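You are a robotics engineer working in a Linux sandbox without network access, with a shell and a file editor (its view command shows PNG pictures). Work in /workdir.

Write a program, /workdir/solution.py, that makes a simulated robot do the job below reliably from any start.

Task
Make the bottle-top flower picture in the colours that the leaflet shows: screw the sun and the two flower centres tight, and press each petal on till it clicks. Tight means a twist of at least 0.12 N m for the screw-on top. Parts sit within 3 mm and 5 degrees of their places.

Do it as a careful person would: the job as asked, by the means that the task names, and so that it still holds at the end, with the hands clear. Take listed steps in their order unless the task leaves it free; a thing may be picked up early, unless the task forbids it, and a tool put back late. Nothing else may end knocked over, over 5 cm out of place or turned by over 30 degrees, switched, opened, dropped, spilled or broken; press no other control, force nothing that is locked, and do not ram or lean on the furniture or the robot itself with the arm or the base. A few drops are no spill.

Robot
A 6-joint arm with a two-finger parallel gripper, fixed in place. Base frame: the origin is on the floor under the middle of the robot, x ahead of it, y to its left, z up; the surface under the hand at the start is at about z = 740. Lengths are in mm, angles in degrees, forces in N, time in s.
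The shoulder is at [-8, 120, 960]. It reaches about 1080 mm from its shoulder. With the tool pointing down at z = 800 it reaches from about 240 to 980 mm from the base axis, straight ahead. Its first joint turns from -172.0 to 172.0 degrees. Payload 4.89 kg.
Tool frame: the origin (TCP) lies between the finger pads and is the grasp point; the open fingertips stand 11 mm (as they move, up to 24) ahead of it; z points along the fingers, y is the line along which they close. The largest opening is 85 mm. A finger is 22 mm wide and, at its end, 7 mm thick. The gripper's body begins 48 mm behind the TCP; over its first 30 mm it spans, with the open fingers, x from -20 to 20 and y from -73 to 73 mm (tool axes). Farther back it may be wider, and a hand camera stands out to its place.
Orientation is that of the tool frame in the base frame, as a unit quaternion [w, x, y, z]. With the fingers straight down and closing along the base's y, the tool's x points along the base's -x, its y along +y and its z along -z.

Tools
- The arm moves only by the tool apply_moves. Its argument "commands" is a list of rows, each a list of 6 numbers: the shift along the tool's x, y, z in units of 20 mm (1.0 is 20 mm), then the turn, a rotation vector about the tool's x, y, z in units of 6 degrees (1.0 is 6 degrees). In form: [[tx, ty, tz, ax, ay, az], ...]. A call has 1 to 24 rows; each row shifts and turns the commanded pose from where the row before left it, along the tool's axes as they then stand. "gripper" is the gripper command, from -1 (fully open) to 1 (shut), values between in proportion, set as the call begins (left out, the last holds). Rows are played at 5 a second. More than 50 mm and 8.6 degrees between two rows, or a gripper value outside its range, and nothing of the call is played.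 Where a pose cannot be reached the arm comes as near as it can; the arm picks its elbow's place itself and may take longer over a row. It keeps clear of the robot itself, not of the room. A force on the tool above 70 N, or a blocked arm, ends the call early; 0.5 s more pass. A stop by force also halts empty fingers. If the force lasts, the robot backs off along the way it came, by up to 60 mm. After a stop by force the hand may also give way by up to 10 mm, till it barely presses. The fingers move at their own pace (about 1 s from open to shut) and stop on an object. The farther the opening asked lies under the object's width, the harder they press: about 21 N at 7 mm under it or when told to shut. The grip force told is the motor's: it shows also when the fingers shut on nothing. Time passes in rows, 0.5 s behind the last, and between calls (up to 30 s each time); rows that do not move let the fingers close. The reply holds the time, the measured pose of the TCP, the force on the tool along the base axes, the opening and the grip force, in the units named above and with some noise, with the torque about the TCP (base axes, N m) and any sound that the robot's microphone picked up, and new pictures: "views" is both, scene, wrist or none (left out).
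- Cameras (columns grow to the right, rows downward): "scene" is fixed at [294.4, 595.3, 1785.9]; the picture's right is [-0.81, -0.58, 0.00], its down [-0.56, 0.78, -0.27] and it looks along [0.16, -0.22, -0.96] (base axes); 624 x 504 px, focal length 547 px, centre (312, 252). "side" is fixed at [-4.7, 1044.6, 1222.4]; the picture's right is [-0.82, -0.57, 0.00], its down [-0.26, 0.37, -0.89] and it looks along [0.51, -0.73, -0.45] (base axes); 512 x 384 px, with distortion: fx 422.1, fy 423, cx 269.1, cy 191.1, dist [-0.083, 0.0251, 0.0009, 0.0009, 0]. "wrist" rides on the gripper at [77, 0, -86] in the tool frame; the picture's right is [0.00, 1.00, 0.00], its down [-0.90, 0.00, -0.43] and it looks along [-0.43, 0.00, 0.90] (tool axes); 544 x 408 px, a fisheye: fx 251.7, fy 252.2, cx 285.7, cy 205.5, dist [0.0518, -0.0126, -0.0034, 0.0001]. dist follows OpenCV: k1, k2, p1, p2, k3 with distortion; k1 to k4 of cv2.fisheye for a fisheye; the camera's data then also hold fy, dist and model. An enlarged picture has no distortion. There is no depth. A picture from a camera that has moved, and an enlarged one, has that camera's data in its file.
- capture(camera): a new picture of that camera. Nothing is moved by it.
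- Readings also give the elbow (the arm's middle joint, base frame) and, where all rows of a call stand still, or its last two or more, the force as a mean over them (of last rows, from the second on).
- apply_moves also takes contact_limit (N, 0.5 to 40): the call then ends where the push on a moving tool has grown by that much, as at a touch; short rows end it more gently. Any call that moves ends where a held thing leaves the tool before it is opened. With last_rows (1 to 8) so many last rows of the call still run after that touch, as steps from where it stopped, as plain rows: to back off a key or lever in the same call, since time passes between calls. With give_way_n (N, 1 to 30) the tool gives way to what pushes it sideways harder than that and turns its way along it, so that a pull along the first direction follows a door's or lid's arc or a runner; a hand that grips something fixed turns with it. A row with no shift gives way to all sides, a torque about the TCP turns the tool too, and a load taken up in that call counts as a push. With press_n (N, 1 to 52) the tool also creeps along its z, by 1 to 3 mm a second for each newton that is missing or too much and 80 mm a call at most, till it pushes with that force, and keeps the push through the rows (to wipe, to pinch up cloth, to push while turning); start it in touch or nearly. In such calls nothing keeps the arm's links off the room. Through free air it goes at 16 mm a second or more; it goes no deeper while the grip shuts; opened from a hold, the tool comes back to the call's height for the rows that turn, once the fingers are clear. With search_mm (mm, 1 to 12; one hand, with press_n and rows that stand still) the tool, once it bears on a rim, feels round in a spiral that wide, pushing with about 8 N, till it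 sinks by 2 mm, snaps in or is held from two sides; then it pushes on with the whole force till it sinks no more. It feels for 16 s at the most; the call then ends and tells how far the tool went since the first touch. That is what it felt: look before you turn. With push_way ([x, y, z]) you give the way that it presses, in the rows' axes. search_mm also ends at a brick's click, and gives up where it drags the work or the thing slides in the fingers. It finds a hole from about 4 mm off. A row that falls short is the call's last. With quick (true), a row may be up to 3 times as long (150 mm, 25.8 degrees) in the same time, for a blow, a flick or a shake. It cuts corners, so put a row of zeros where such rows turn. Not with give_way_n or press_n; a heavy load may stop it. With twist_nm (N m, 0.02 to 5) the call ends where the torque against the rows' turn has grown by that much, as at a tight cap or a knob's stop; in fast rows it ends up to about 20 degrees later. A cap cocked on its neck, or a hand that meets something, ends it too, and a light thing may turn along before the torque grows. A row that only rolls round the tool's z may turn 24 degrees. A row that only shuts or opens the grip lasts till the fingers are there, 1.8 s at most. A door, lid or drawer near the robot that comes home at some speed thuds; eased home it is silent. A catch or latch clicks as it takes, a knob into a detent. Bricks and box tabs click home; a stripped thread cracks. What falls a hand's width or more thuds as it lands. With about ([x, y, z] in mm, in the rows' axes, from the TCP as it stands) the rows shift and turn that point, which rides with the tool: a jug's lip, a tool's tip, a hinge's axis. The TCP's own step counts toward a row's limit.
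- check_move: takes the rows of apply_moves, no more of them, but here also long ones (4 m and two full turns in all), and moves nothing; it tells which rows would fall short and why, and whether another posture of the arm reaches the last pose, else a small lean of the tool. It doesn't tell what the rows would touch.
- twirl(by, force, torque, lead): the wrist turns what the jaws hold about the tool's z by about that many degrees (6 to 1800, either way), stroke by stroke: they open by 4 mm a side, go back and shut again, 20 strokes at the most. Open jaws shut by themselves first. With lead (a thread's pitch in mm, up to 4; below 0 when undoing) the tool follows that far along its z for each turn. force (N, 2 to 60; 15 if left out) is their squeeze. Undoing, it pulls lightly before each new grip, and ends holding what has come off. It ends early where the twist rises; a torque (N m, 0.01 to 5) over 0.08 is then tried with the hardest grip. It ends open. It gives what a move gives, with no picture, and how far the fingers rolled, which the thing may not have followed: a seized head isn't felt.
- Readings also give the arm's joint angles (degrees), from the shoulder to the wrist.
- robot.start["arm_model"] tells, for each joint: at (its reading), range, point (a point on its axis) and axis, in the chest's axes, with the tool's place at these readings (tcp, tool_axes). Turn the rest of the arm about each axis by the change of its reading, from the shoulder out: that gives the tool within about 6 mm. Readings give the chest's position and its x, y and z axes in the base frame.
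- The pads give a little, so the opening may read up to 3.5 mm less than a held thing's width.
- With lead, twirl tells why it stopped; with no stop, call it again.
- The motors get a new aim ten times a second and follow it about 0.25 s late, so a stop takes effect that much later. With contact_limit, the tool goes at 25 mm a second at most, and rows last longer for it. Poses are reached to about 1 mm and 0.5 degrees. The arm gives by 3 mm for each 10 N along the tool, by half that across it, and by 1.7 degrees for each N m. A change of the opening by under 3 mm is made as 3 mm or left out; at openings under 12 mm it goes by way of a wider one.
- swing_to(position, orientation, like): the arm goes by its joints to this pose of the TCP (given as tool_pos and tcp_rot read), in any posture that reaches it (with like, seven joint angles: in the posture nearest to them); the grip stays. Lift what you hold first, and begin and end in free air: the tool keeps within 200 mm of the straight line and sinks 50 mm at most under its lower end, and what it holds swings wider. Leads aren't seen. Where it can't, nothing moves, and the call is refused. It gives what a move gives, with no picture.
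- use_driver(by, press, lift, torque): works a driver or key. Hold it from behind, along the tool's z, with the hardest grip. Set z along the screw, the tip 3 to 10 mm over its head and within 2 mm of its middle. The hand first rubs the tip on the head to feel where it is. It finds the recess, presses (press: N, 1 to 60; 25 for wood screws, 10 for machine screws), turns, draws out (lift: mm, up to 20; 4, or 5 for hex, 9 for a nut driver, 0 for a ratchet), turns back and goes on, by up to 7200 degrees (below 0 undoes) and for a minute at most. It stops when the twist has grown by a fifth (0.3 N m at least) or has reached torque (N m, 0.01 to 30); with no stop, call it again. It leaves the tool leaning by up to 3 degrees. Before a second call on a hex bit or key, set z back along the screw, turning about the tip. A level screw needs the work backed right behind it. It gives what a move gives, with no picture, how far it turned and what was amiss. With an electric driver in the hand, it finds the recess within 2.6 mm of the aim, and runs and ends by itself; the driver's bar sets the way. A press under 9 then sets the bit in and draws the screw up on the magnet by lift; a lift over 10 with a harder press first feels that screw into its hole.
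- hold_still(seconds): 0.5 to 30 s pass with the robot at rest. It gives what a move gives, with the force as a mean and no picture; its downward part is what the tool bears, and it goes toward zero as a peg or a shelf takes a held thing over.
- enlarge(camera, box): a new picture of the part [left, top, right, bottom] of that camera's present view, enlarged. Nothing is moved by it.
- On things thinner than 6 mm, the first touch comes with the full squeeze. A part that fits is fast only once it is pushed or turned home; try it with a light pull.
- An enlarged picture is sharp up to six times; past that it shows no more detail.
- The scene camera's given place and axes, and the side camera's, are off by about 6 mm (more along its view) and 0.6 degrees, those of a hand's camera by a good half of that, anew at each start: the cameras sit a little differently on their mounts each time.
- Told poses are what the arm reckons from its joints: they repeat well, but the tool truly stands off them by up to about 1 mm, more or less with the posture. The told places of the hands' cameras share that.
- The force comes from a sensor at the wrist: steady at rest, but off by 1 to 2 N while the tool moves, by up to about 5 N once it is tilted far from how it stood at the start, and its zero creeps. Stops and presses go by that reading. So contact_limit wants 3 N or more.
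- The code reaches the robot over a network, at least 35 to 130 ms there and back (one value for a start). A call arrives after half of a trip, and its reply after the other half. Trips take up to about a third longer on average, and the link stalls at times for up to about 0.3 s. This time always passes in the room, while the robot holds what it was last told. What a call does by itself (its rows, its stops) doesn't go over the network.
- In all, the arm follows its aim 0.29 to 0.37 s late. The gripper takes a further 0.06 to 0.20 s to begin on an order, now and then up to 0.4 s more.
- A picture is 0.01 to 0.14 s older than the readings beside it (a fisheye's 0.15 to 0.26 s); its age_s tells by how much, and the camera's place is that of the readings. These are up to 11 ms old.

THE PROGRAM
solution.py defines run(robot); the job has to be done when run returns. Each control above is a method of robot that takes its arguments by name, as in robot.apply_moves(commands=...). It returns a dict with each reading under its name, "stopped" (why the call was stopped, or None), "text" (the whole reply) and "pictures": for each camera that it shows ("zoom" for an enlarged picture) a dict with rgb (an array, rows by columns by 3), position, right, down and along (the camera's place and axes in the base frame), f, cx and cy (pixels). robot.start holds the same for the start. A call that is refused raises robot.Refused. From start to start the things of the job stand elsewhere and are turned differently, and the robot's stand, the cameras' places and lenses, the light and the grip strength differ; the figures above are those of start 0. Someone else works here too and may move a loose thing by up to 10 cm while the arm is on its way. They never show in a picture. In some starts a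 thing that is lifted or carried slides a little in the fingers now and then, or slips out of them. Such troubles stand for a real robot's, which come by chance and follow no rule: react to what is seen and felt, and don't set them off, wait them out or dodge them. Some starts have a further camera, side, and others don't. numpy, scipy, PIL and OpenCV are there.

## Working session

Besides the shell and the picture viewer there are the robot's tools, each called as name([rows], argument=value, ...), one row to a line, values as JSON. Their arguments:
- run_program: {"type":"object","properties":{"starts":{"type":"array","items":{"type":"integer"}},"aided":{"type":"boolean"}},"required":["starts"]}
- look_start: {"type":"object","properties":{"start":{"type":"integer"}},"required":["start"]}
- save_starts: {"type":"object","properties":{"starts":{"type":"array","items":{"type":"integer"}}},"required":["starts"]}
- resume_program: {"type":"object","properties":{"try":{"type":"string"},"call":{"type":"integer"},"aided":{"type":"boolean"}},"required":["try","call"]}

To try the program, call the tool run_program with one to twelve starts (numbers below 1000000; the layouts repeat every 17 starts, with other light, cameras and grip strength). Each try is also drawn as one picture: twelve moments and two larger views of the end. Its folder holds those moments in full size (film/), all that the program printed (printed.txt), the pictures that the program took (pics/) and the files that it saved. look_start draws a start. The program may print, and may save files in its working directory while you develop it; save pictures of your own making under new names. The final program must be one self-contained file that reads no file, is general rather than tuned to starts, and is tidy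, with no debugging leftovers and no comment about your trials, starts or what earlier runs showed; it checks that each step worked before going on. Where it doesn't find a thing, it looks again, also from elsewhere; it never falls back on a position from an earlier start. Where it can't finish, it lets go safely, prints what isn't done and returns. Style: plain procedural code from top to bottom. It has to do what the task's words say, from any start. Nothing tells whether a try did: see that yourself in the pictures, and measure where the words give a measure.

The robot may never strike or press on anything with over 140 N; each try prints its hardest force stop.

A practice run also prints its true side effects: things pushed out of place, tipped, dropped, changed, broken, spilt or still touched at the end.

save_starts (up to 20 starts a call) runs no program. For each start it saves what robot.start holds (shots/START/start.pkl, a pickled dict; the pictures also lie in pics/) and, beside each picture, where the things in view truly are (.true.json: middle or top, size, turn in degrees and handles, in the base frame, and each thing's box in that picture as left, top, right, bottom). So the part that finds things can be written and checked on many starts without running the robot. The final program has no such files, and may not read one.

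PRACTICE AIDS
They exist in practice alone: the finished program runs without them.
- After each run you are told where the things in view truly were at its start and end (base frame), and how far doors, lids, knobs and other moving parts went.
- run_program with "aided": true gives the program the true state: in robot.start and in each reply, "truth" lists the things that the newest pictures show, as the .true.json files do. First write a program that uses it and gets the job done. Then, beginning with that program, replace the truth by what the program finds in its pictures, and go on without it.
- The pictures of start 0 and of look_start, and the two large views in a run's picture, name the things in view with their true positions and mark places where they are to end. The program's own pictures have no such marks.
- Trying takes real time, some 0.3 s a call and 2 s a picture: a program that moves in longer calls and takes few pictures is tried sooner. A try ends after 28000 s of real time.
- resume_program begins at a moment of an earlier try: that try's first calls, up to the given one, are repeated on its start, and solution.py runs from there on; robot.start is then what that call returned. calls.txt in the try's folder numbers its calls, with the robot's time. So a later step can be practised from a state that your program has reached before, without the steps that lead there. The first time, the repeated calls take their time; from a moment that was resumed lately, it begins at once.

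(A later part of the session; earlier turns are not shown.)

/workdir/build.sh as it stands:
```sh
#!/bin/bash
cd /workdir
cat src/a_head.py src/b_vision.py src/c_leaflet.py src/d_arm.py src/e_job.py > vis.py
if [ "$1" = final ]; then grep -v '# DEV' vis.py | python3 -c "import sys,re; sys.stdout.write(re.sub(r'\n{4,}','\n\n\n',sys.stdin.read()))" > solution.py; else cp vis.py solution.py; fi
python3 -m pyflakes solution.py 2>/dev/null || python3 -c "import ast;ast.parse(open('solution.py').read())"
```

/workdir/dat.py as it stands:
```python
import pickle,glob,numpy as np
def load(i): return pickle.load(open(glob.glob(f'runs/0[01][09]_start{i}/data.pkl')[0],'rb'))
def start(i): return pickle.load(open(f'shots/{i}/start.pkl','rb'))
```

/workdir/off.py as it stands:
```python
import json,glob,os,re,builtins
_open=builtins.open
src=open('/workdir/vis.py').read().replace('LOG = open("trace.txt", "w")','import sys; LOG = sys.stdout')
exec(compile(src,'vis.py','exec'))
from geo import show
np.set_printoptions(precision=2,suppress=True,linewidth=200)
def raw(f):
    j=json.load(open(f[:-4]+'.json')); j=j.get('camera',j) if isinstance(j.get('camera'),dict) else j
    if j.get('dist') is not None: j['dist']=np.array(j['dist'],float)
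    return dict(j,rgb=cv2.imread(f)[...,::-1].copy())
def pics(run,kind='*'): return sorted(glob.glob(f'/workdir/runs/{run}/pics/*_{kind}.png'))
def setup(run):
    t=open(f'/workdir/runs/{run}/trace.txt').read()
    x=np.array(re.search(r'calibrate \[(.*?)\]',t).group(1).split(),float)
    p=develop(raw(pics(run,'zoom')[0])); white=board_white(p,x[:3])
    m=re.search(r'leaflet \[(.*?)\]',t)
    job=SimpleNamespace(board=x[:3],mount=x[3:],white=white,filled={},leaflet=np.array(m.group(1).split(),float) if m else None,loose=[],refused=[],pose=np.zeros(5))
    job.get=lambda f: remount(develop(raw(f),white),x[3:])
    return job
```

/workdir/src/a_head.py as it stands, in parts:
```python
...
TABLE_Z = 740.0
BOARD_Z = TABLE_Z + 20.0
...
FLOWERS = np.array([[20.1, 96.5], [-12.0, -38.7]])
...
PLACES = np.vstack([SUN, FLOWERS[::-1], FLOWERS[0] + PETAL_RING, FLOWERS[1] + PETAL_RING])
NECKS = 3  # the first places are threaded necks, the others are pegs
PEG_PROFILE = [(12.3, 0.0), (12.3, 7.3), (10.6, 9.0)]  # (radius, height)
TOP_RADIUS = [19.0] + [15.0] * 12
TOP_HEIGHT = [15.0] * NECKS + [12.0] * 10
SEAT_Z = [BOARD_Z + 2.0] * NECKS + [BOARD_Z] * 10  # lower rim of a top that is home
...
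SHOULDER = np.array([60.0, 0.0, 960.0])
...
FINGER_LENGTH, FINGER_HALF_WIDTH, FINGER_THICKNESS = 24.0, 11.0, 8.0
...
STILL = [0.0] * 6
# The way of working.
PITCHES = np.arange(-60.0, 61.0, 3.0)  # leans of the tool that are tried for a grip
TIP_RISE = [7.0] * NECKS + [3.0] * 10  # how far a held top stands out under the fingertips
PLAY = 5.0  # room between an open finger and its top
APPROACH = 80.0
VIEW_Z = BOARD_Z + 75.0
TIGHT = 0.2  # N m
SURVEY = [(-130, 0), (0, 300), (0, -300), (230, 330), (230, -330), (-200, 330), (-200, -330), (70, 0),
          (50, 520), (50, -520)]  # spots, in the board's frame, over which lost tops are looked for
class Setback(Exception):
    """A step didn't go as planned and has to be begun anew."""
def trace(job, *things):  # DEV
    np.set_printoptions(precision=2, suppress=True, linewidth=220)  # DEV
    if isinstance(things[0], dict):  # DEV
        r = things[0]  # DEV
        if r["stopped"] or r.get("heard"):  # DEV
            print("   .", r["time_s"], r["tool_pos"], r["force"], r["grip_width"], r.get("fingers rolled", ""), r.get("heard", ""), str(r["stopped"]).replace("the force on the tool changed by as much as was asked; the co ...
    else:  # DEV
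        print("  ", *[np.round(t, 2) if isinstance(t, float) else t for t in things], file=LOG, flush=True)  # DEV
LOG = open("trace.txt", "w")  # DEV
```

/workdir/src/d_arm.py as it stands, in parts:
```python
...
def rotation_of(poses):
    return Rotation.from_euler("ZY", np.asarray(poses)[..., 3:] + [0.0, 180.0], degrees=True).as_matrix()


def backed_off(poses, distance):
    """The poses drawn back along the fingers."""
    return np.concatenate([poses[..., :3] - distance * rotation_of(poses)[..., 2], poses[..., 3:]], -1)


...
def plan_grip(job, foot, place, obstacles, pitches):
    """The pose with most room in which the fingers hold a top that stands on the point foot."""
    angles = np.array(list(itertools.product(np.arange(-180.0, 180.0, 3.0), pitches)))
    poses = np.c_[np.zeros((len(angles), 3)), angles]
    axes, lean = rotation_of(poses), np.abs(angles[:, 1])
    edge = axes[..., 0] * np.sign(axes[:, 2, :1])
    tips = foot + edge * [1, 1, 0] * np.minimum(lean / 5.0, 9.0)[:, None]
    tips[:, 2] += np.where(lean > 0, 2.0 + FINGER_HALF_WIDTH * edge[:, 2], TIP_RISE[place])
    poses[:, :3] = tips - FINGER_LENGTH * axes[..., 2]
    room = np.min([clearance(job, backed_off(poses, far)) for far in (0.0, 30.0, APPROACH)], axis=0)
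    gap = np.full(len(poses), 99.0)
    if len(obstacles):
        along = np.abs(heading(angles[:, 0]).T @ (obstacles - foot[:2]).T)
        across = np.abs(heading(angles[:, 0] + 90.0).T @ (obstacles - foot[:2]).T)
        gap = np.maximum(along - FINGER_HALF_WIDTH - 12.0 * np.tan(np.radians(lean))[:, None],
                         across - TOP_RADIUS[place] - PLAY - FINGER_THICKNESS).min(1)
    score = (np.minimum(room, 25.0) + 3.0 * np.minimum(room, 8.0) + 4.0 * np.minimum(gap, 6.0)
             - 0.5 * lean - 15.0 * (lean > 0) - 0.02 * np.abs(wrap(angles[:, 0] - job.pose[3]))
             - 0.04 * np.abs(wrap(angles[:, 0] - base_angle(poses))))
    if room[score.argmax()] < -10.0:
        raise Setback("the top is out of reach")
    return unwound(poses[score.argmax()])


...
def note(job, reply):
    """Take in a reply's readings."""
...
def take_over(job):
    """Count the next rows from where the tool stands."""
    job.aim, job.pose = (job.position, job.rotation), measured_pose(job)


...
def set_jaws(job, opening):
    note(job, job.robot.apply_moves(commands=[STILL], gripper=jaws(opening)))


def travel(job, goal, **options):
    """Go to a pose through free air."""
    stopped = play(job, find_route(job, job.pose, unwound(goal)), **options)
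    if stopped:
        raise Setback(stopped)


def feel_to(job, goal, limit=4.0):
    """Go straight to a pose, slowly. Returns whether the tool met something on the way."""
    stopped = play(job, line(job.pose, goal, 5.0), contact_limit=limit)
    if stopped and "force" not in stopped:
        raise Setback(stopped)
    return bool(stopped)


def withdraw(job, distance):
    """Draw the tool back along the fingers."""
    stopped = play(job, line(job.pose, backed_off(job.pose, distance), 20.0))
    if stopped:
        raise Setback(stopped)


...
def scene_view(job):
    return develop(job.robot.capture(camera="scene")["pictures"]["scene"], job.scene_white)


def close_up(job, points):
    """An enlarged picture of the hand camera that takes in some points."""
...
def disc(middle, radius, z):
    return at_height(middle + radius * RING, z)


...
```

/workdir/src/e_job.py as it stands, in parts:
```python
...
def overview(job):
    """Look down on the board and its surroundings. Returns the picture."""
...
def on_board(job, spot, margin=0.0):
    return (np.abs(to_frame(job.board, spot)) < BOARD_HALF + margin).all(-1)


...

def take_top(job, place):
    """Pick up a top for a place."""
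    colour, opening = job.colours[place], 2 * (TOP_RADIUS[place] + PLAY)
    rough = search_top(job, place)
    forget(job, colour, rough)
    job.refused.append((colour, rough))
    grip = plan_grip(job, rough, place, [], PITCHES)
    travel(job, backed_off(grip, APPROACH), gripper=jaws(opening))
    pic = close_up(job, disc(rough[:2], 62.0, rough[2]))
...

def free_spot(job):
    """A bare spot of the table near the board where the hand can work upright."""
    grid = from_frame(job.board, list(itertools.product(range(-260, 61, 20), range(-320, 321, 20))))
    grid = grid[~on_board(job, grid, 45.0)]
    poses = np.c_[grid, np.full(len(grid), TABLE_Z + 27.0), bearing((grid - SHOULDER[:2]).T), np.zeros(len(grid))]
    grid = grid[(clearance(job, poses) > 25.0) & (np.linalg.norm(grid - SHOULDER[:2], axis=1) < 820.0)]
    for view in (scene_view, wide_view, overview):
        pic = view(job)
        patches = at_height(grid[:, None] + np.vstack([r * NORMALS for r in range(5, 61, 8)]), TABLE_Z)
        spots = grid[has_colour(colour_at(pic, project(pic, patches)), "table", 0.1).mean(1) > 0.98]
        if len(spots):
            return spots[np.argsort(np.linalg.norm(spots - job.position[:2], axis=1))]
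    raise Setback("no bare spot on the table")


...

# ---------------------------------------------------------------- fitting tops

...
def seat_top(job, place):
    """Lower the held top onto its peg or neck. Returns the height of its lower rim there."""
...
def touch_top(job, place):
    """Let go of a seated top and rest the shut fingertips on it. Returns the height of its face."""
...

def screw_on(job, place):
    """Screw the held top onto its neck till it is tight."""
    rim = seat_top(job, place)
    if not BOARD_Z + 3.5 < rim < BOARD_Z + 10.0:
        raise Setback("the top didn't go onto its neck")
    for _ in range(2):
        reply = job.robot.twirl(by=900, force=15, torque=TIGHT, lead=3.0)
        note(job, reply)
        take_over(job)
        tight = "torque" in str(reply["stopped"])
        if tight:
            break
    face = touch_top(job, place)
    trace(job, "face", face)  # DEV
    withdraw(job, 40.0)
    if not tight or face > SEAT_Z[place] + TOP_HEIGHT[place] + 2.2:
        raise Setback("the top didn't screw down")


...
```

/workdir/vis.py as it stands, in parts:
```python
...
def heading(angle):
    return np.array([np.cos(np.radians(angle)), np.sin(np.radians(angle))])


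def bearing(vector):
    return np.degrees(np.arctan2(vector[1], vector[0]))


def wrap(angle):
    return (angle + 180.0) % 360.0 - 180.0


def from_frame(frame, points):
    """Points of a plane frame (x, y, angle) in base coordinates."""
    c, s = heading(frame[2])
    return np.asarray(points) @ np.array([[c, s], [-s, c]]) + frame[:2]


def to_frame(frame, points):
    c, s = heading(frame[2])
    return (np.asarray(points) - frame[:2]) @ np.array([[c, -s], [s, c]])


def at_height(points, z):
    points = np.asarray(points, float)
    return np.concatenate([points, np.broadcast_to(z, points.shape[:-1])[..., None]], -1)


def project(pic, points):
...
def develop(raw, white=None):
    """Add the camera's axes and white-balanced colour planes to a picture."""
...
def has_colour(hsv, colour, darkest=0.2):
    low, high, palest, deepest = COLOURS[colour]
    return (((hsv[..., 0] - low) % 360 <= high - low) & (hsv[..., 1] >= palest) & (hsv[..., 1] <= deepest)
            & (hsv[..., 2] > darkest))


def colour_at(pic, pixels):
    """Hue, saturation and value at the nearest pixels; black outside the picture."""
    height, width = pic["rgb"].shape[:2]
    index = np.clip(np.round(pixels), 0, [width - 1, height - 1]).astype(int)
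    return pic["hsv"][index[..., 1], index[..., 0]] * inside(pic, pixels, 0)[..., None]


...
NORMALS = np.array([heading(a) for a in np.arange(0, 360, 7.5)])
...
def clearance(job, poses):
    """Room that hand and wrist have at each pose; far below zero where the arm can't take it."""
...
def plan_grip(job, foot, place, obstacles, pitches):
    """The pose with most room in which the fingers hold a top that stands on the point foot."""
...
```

View /workdir/my/t.png

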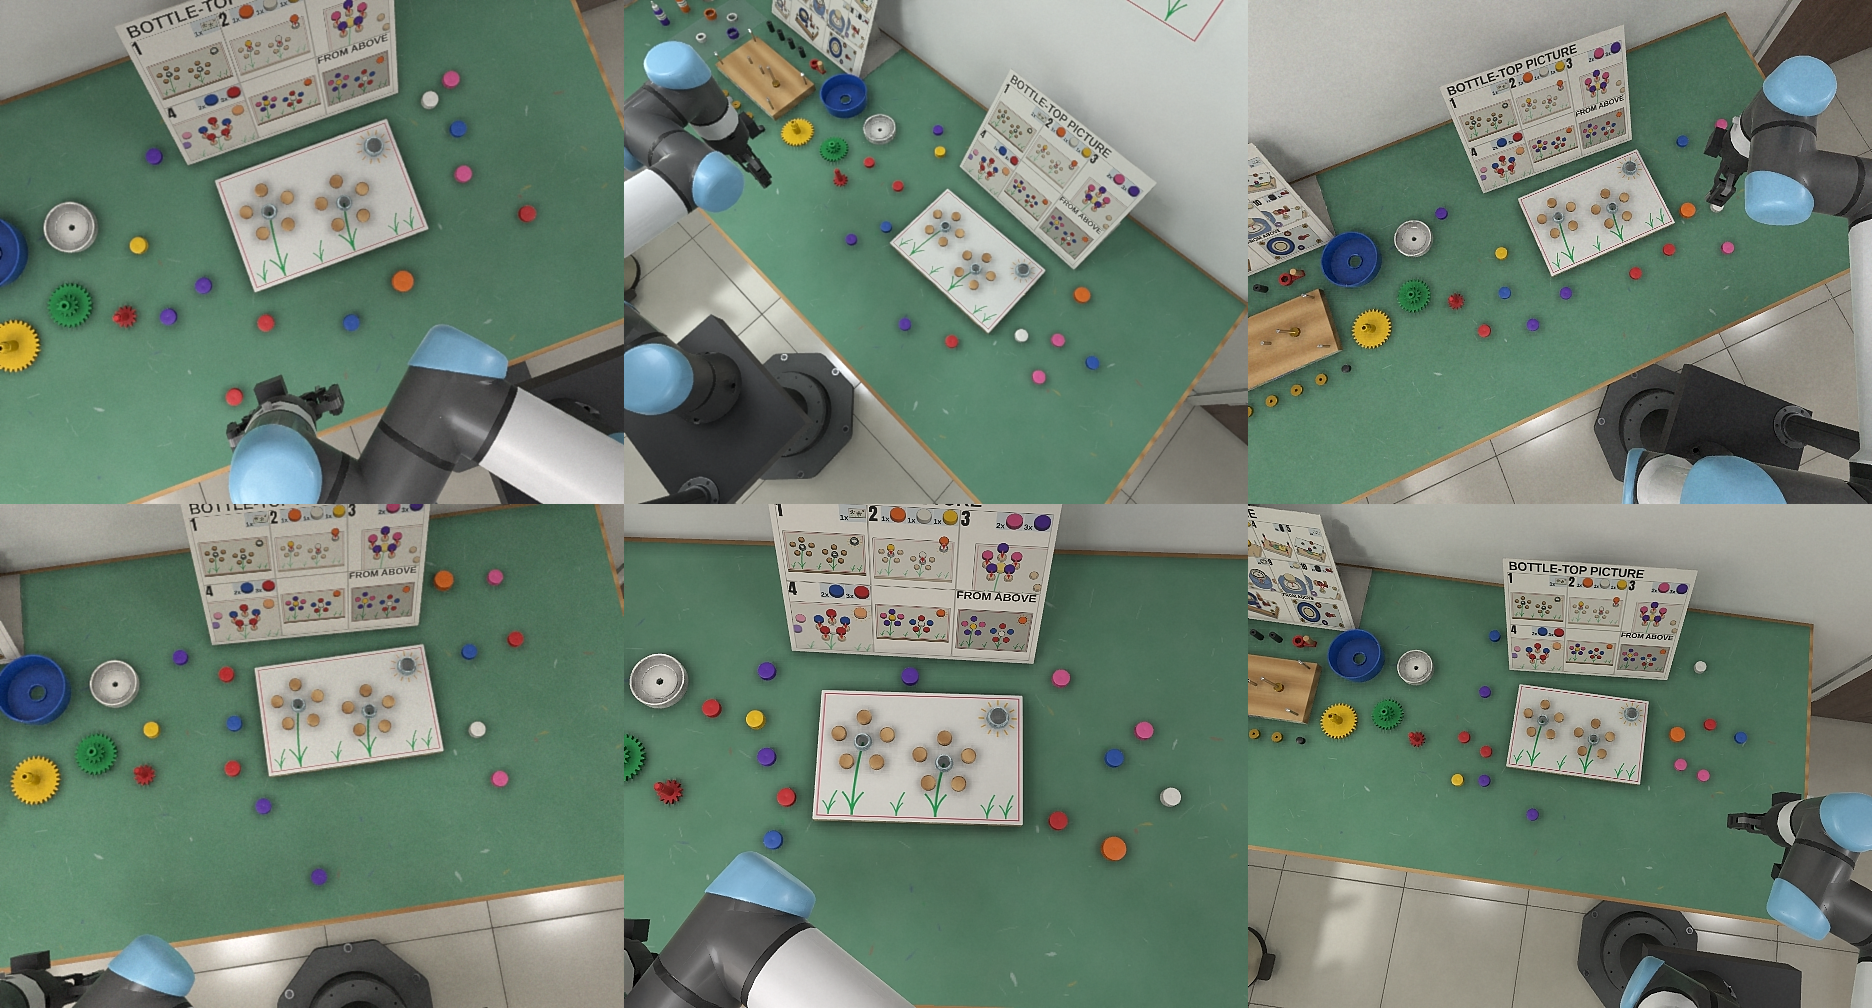

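```bash
cd /workdir && python3 - <<'E'
from dat import *
d=load(4); print(type(d), len(d))
if isinstance(d,dict): print(d.keys())
else:
    for x in d: print(type(x), list(x.keys()) if isinstance(x,dict) else len(x))
E
ls runs/015_start4 runs/009_start4; head -c 1500 runs/015_start4/printed.txt
```

```text
<class 'dict'> 10
dict_keys(['first', 'cal0', 'cal1', 'cal2', 'leaf', 'truth', 'caps', 'over2', 'held2', 'hover2'])
runs/009_start4:
calls.txt
data.pkl
film
film.png
pics
printed.txt
solution.py

runs/015_start4:
calls.txt
film
film.png
pics
printed.txt
solution.py
trace.txt
The leaflet shows: orange, white, yellow, purple, pink, purple, purple, pink, red, blue, red, red, blue
Setback: no room to set the top down
Setback: no room to set the top down
Setback: no room to set the top down
Setback: no room to set the top down
Setback: no room to set the top down
Setback: no room to set the top down
Setback: no room to set the top down
Setback: no room to set the top down
filled {0: 'orange', 1: 'white', 2: 'yellow', 3: 'purple', 4: 'pink', 5: 'purple', 6: 'purple', 7: 'pink', 8: 'red', 9: 'blue', 10: 'red', 11: 'red'}
```

```bash
cd /workdir && cat > layouts.py <<'E'
import pickle,glob,json,numpy as np
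from dat import *
def things(i):
    out={}
    d=load(i); L=[]
    t=d['truth']
    def walk(x):
        if isinstance(x,dict) and 'name' in x and 'centre' in x: L.append(x)
        elif isinstance(x,dict): [walk(v) for v in x.values()]
        elif isinstance(x,(list,tuple)): [walk(v) for v in x]
    walk(t)
    for k in (i,i+17):
        for f in glob.glob(f'shots/{k}/pics/*.true.json'): walk(json.load(open(f)))
    for x in L:
        key=(x['name'],round(x['centre'][0]/12),round(x['centre'][1]/12))
        if not any(k[0]==x['name'] and np.hypot(*(np.array(v['centre'][:2])-x['centre'][:2]))<8 for k,v in out.items()): out[key]=x
    return list(out.values())
if __name__=='__main__':
    for i in range(17):
        T=things(i); print(i,sum('top' in x['name'] for x in T),[(x['name'][:9],[int(v) for v in x['centre']],x['yaw']) for x in T if 'top' not in x['name']])
    print({x['name']:x['size'] for i in range(17) for x in things(i)})
E
python3 layouts.py
```

```text
0 13 [('picture b', [598, 350, 757], -90.0), ('flower pi', [849, 368, 873], -87.0), ('spindle g', [528, 760, 769], -90.0)]
1 13 [('picture b', [698, 250, 757], -90.0), ('flower pi', [971, 309, 873], -92.0), ('spindle g', [628, 660, 769], -90.0)]
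2 13 [('picture b', [698, 350, 757], -90.0), ('flower pi', [979, 345, 873], -91.0), ('spindle g', [628, 760, 769], -90.0)]
3 13 [('picture b', [598, 350, 757], -90.0), ('flower pi', [852, 344, 873], -91.0), ('spindle g', [528, 760, 769], -90.0)]
4 13 [('picture b', [648, 350, 757], -90.0), ('flower pi', [909, 352, 873], -86.0), ('spindle g', [578, 760, 769], -90.0)]
5 13 [('picture b', [648, 300, 757], -90.0), ('flower pi', [917, 300, 873], -90.0), ('spindle g', [578, 710, 769], -90.0)]
6 13 [('picture b', [598, 250, 757], -90.0), ('flower pi', [850, 248, 873], -91.0), ('spindle g', [528, 660, 769], -90.0)]
7 13 [('picture b', [598, 300, 757], -90.0), ('flower pi', [850, 246, 873], -98.0), ('spindle g', [528, 710, 769], -90.0)]
8 13 [('picture b', [598, 400, 757], -90.0), ('flower pi', [877, 349, 873], -91.0), ('spindle g', [528, 810, 769], -90.0)]
9 13 [('picture b', [598, 250, 757], -90.0), ('flower pi', [828, 215, 873], -88.0), ('spindle g', [528, 660, 769], -90.0)]
10 13 [('spindle g', [528, 710, 769], -90.0), ('picture b', [598, 300, 757], -90.0), ('flower pi', [873, 317, 873], -92.0)]
11 13 [('picture b', [698, -200, 757], -90.0), ('flower pi', [973, -215, 873], -93.0), ('spindle g', [628, 210, 769], -90.0), ('double ge', [683, 300, 755], -90.0), ('crank gea', [648, 420, 765], -90.0)]
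12 13 [('picture b', [598, 350, 757], -90.0), ('flower pi', [847, 350, 873], -91.0), ('spindle g', [528, 760, 769], -90.0)]
13 13 [('spindle g', [734, -154, 769], -135.0), ('double ge', [837, -129, 755], -135.0), ('picture b', [494, -494, 757], -135.0), ('flower pi', [693, -649, 873], -138.0)]
14 13 [('picture b', [648, 350, 757], -90.0), ('flower pi', [931, 376, 873], -90.0), ('spindle g', [578, 760, 769], -90.0)]
15 13 [('picture b', [598, 350, 757], -90.0), ('flower pi', [832, 351, 873], -91.0), ('spindle g', [528, 760, 769], -90.0)]
16 13 [('picture b', [748, -50, 757], -90.0), ('flower pi', [1010, -15, 873], -93.0), ('spindle g', [678, 360, 769], -90.0)]
{'screw-on top': [38.0, 38.0, 15.0], 'press-on top': [30.0, 30.0, 12.0], 'picture board': [340.0, 220.0, 34.0], 'flower picture leaflet': [420.0, 193.0, 265.0], 'spindle gear': [40.0, 40.0, 58.0], 'double gear': [83.0, 83.0, 30.0], 'crank gear': [95.0, 95.0, 51.0]}
```

```bash
cd /workdir && cat > ev_plan.py <<'E'
from off import *
from layouts import things
import sys
def mkjob(i):
    T=things(i)
    b=[x for x in T if x['name']=='picture board'][0]; l=[x for x in T if 'leaflet' in x['name']][0]
    board=np.array([*b['centre'][:2],b['yaw']+90.]); a=l['yaw']+90.
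    leaf=np.array([*(np.array(l['centre'][:2])-96.5*heading(a)),a])
    job=SimpleNamespace(board=board,leaflet=leaf,pose=np.array([*board[:2],835,board[2],0.]),filled={})
    return job,[x for x in T if 'top' in x['name']]
if __name__=='__main__':
  for i in range(17):
    job,tops=mkjob(i)
    for t in tops:
        place=0 if t['size'][0]>35 else 1 if t['name'].startswith('screw') else 3
        foot=np.array([*t['centre'][:2],740.])
        out=[]
        for P in (np.arange(-60,61,3.),np.arange(-27,61,3.)):
            try:
                g=plan_grip(job,foot,place,[],P); out.append((round(g[3]),round(g[4]),round(clearance(job,g[None])[0])))
            except Setback as e: out.append(None)
        if out[0] is None or out[0][1]!=0 or out[0][2]<8: print(i,foot[:2],'leaf',to_frame(job.leaflet,foot[:2]).round(),out)
E
python3 ev_plan.py
```

```text
0 [759. 636.] leaf [ 21. 272.] [(-18, -15, 25), (-18, -15, 25)]
2 [780. 667.] leaf [-108.  318.] [(33, -15, 40), (33, -15, 40)]
2 [808. 599.] leaf [-79. 251.] [(30, -9, 41), (30, -9, 41)]
3 [662. 714.] leaf [-100.  367.] [(42, -6, 41), (42, -6, 41)]
4 [888. 609.] leaf [ 93. 258.] [(-3, -45, -8), (177, 48, -8)]
7 [790. 656.] leaf [-20. 398.] [(33, -15, 40), (33, -15, 40)]
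8 [809. 708.] leaf [ 22. 358.] [(36, -30, 30), (-120, 30, 34)]
9 [794. 462.] leaf [ 71. 248.] [(-78, -18, 21), (-78, -18, 21)]
12 [758. 625.] leaf [  3. 273.] [(78, -6, 28), (78, -6, 28)]
12 [725. 694.] leaf [-31. 342.] [(39, -12, 40), (39, -12, 40)]
12 [603. 740.] leaf [-154.  386.] [(45, -3, 40), (45, -3, 40)]
14 [787. 582.] leaf [-48. 206.] [(30, -6, 26), (30, -6, 26)]
14 [733. 657.] leaf [-102.  281.] [(36, -6, 41), (36, -6, 41)]
15 [842. 637.] leaf [102. 286.] [(-6, -36, 11), (171, 42, 15)]
16 [ 992. -288.] leaf [  93. -274.] [(33, -24, 26), (33, -24, 26)]
16 [ 984. -395.] leaf [  90. -381.] [(-30, -21, 38), (-30, -21, 38)]
```

```bash
cd /workdir && sed -n 1,45p runs/015_start4/trace.txt | cut -c1-260; grep -h -i twirl runs/015_start4/calls.txt | head -3
```

```text
   calibrate [647.34 349.77   0.18   0.91   0.86   5.06   0.03  -0.24   0.2 ] [10  5  5  5]
   leaflet [812.36 344.29   4.38]
   == place 0
   top orange [682.43  98.15] [-0.33 -0.  ] [1.]
   grip [682.43  98.15 771.    -3.     0.  ] 0 [45.]
   top orange [682.31  97.96] [-0.12 -0.19] [1.]
   hold [-0.8   0.23 31.6 ] [-1.29  0.67] [0.92]
   board [ 0.21 -0.18 -0.04] [0.2 0.  0.  0.1 1.  0.7 1.  1.  1.  1. ]
   . 42.4 [714.7, 222.1, 798.0] [0.7, 0.3, 1.1] 37.6   stopped in row 6: touch
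   rim 766.4 [-0.03  0.08]
   . 93.0 [715.3, 221.4, 794.1] [-0.2, 0.0, 0.0] 55.4 536.0  the twist at the wrist rose to the torque asked for
   . 98.6 [715.2, 222.5, 801.5] [-0.1, -0.1, 1.0] 0.0   stopped in row 5: touch
   face 777.5
   == place 1
   top white [874.31  53.5 ] [-0.15 -0.3 ] [1.]
   grip [874.31  53.5  771.    21.     0.  ] 0 [25.39]
   top white [874.46  53.08] [ 0.16 -0.42] [1.]
   hold [-0.38 -0.65 31.2 ] [-0.4   0.91] [0.92]
   board [-1.48  0.29 -0.84] [0.5 0.8 0.  0.  0.4 1.  1.  1.  1.  1.  1. ]
   . 119.0 [633.2, 310.3, 797.3] [-0.4, 0.2, 0.9] 29.7   stopped in row 6: touch
   rim 766.1 [-0.3  -0.03]
   . 168.4 [633.2, 310.8, 793.4] [-0.5, 0.1, -0.4] 43.9 531.0  the twist at the wrist rose to the torque asked for
   . 174.2 [633.4, 310.4, 801.5] [-0.7, 0.1, 0.8] 0.0   stopped in row 5: touch
   face 777.5
   == place 2
   top yellow [487.25 637.76] [-0.15 -0.24] [1.]
   grip [487.25 637.76 771.    45.     0.  ] 0 [45.]
   top yellow [486.94 637.57] [-0.31 -0.19] [1.]
   hold [ 0.02  0.33 31.8 ] [0.49 1.03] [1.]
   board [-1.66 -0.33 -0.64] [0.  0.  1.  1.  1.  1.  1.  0.  0.4 0.  0.  0. ]
   . 194.8 [667.6, 444.8, 798.4] [-0.1, 0.2, 0.8] 29.7   stopped in row 6: touch
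   rim 766.6 [-0.01  0.13]
   . 244.4 [668.0, 444.7, 794.1] [-0.7, 0.3, -0.3] 44.6 526.0  the twist at the wrist rose to the torque asked for
   . 249.9 [668.2, 444.8, 801.7] [-0.7, 0.2, 0.9] 0.0   stopped in row 5: touch
   face 777.7
   == place 3
   top purple [427.18 437.74] [-0.1  -0.14] [1.]
   grip [427.18 437.74 767.    36.     0.  ] 0 [41.]
   top purple [427.16 437.79] [-0.01  0.05] [1.]
   hold [ 0.21 -0.06 27.2 ] [0.21 1.19] [0.96]
   board [ 0.27  0.45 -0.19] [0.  0.  1.  1.  1.  1.  1.  1.  0.  0.4 0.  0.  0. ]
   . 269.9 [710.3, 444.2, 788.6] [-0.1, 0.4, 1.2] 29.7   stopped in row 7: touch
   rim 761.4 [0.09 0.23]
   . 275.7 [710.1, 444.9, 797.8] [0.1, 0.6, 0.8] 0.0   stopped in row 5: touch
   face 773.8
29 93.0 s twirl
47 168.4 s twirl
65 244.4 s twirl
```

```bash
cd /workdir && cp -r src src_v1 && python3 - <<'E'
import re
p='src/a_head.py'; s=open(p).read()
s=s.replace("PITCHES = np.arange(-60.0, 61.0, 3.0)","PITCHES = np.arange(-27.0, 61.0, 3.0)")
open(p,'w').write(s)
p='src/e_job.py'; s=open(p).read()
a=s.index("def free_spot(job):"); b=s.index("# ---------------------------------------------------------------- fitting tops")
s=s[:a]+'''def free_spots(job):
    """Bare spots of the table near the board where the hand can work upright."""
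    grid = from_frame(job.board, list(itertools.product(range(-260, 61, 20), range(-300, 301, 20))))
    grid = grid[~on_board(job, grid, 45.0)]
    poses = np.c_[grid, np.full(len(grid), TABLE_Z + 27.0), bearing((grid - SHOULDER[:2]).T), np.zeros(len(grid))]
    grid = grid[(clearance(job, poses) > 25.0) & (np.linalg.norm(grid - SHOULDER[:2], axis=1) < 820.0)]
    for view in (wide_view, scene_view, overview):
        pic = view(job)
        patches = at_height(grid[:, None] + np.vstack([r * NORMALS for r in range(5, 61, 8)]), TABLE_Z)
        spots = grid[has_colour(colour_at(pic, project(pic, patches)), "table", 0.1).mean(1) > 0.98]
        if len(spots):
            return spots
    raise Setback("no bare spot on the table")


def put_down(job):
    """Set the held top down on a bare spot of the table, to take it afresh."""
    held = job.held
    poses = np.array([[*spot, TABLE_Z, yaw, held.pitch] for spot in free_spots(job) for yaw in range(0, 360, 15)])
    feet = poses[:, :3].copy()
    poses[:, :3] -= rotation_of(poses) @ held.foot
    room = np.min([clearance(job, near) for near in (poses, backed_off(poses, APPROACH), poses + ABOVE)], axis=0)
    best = np.argmax(np.minimum(room, 20.0) - 0.02 * np.linalg.norm(poses[:, :2] - job.position[:2], axis=1)
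                     - 0.03 * np.abs(wrap(poses[:, 3] - job.pose[3])))
    trace(job, "put down", poses[best], room[best])  # DEV
    travel(job, poses[best] + ABOVE)
    feel_to(job, job.pose - 1.1 * ABOVE, 3.0)
    let_go(job)
    job.loose.append((held.colour, feet[best]))
    withdraw(job, APPROACH)


'''+s[b:]
s=s.replace('''def take_top(job, place):''','''def let_go(job):
    set_jaws(job, job.width + 2 * PLAY)
    job.held = None


def take_top(job, place):''')
a=s.index("def screw_on(job, place):")
s=s[:a]+'''def take_back(job, place, face):
    """Take a top off its place again. Returns whether it came off under a light pull."""
    depth = TIP_RISE[place] + FINGER_LENGTH
    set_jaws(job, 2 * (TOP_RADIUS[place] + PLAY))
    feel_to(job, np.array([*job.pose[:2], face - TOP_HEIGHT[place] + depth, *job.pose[3:]]))
    if place < NECKS:
        note(job, job.robot.twirl(by=-900, force=15, lead=-LEAD))
        take_over(job)
    set_jaws(job, 0.0)
    if feel_to(job, backed_off(job.pose, 10.0), 3.0):
        let_go(job)
        withdraw(job, 50.0)
        return False
    job.held = SimpleNamespace(place=place, colour=job.colours[place], foot=np.array([0.0, 0.0, depth]), pitch=0.0)
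    return True


def screw_on(job, place):
    """Screw the held top onto its neck till it is tight."""
    rim = seat_top(job, place)
    if not BOARD_Z + 3.5 < rim < BOARD_Z + 10.0:
        raise Setback("the top didn't go onto its neck")
    for _ in range(2):
        reply = job.robot.twirl(by=900, force=15, torque=TIGHT, lead=LEAD)
        note(job, reply)
        take_over(job)
        tight = "torque" in str(reply["stopped"])
        if tight:
            break
    face = touch_top(job, place)
    trace(job, "face", face)  # DEV
    withdraw(job, 40.0)
    if fault("screw"): tight = False  # DEV
    if not tight or face > SEAT_Z[place] + TOP_HEIGHT[place] + 2.2:
        take_back(job, place, face)
        raise Setback("the top didn't screw down")


def press_on(job, place):
    """Put the held petal on its peg and press it till it clicks."""
    job.snapped = False
    if seat_top(job, place) > BOARD_Z + 4.0:
        raise Setback("the petal didn't go onto its peg")
    face = touch_top(job, place)
    trace(job, "face", face)  # DEV
    weak = fault("weak")  # DEV
    for force in (16, 24, 32, 42, 52):
        if weak: break  # DEV
        if not job.snapped:
            note(job, job.robot.apply_moves(commands=[STILL] * 5, press_n=force))
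    note(job, job.robot.apply_moves(commands=[STILL] * 5, press_n=1))
    take_over(job)
    withdraw(job, 40.0)
    if fault("deaf"): job.snapped = False  # DEV
    if not job.snapped and take_back(job, place, face):
        raise Setback("the petal didn't click")


def fill_place(job, place):
    take_top(job, place)
    if job.held.pitch:
        put_down(job)
        take_top(job, place)
    (screw_on if place < NECKS else press_on)(job, place)
    job.filled[place] = job.colours[place]


def check_picture(job):
    """Step back from the board, and strike off the places that don't show their colour."""
    overview(job)
    pic = close_up(job, disc(from_frame(job.board, FLOWERS.mean(0)), 190.0, BOARD_Z))
    for place, colour in list(job.filled.items()):
        face = disc(from_frame(job.board, PLACES[place]), 6.0, SEAT_Z[place] + TOP_HEIGHT[place])
        trace(job, "check", place, has_colour(colour_at(pic, project(pic, face)), colour).mean())  # DEV
        if has_colour(colour_at(pic, project(pic, face)), colour).mean() < 0.3:
            del job.filled[place]


# ---------------------------------------------------------------- the job

def recover(job):
    """After a setback: get the hand into free air, and empty."""
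    if job.held:
        set_jaws(job, 0.0)
    if job.position[2] < VIEW_Z - 10.0:
        withdraw(job, min(APPROACH, VIEW_Z - job.position[2]))
    if job.held and job.width < 10.0:
        job.held = None
        overview(job)
    if job.held:
        put_down(job)


def persist(job, step, tries, *arguments):
    """Do a step, and begin it anew after each setback. Returns whether it got done."""
    for _ in range(tries):
        try:
            if job.troubled:
                recover(job)
            job.troubled = False
            step(job, *arguments)
            return True
        except (Setback, job.robot.Refused) as trouble:
            job.troubled = True
            print("Setback:", trouble)
            trace(job, "SETBACK", trouble, job.pose)  # DEV
    return False


def run(robot):
    job = SimpleNamespace(robot=robot, board=None, leaflet=None, colours=None, white=None, mount=np.zeros(6),
                          filled={}, loose=[], refused=[], held=None, snapped=False, troubled=False)
    note(job, robot.start)
    take_over(job)
    lens = develop(robot.start["pictures"]["wrist"])
    job.lens = dict(lens, position=(lens["position"] - job.position) @ job.rotation,
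                    axes=job.rotation.T @ lens["axes"])
    if not persist(job, prepare, 4):
        print("Not done: no top is fitted.")
        return
    for _ in range(2):
        for place in range(len(PLACES)):
            if place not in job.filled:
                trace(job, "== place", place)  # DEV
                persist(job, fill_place, 6, place)
        persist(job, check_picture, 4)
        if len(job.filled) == len(PLACES):
            print("Done: all tops are fitted.")
            return
    for place, colour in enumerate(job.colours):
        if place not in job.filled:
            print(f"Not done: the {colour} top of {PLACE_NAMES[place]}.")
'''
open(p,'w').write(s)
p='src/d_arm.py'; s=open(p).read()
s=s.replace('["pictures"]["scene"], job.scene_white)','["pictures"]["scene"])')
s=s.replace("if room[score.argmax()] < -10.0:","if room[score.argmax()] < -15.0:")
open(p,'w').write(s)
p='src/a_head.py'; s=open(p).read()
s=s.replace("TIGHT = 0.2  # N m\n","ABOVE = np.array([0.0, 0.0, 60.0, 0.0, 0.0])\nTIGHT = 0.2  # N m\n")
s=s.replace("PEG_PROFILE =",'''PLACE_NAMES = (["the sun", "the right flower's centre", "the left flower's centre"]
               + ["a left petal"] * 5 + ["a right petal"] * 5)
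LEAD = 3.0  # the threads' pitch
PEG_PROFILE =''')
s=s.replace('LOG = open("trace.txt", "w")  # DEV','''LOG = open("trace.txt", "w")  # DEV
FAULTS = []  # DEV
def fault(name):  # DEV
    if name in FAULTS:  # DEV
        FAULTS.remove(name); trace(None, "FAULT", name); return True  # DEV''')
open(p,'w').write(s)
E
./build.sh && grep -n "set_jaws(job, 2 \* (TOP_RADIUS\[place\] + PLAY))" -A1 src/e_job.py
```

```text
323:    set_jaws(job, 2 * (TOP_RADIUS[place] + PLAY))
324-    job.held = None
--
334:    set_jaws(job, 2 * (TOP_RADIUS[place] + PLAY))
335-    feel_to(job, np.array([*job.pose[:2], face - TOP_HEIGHT[place] + depth, *job.pose[3:]]))
```

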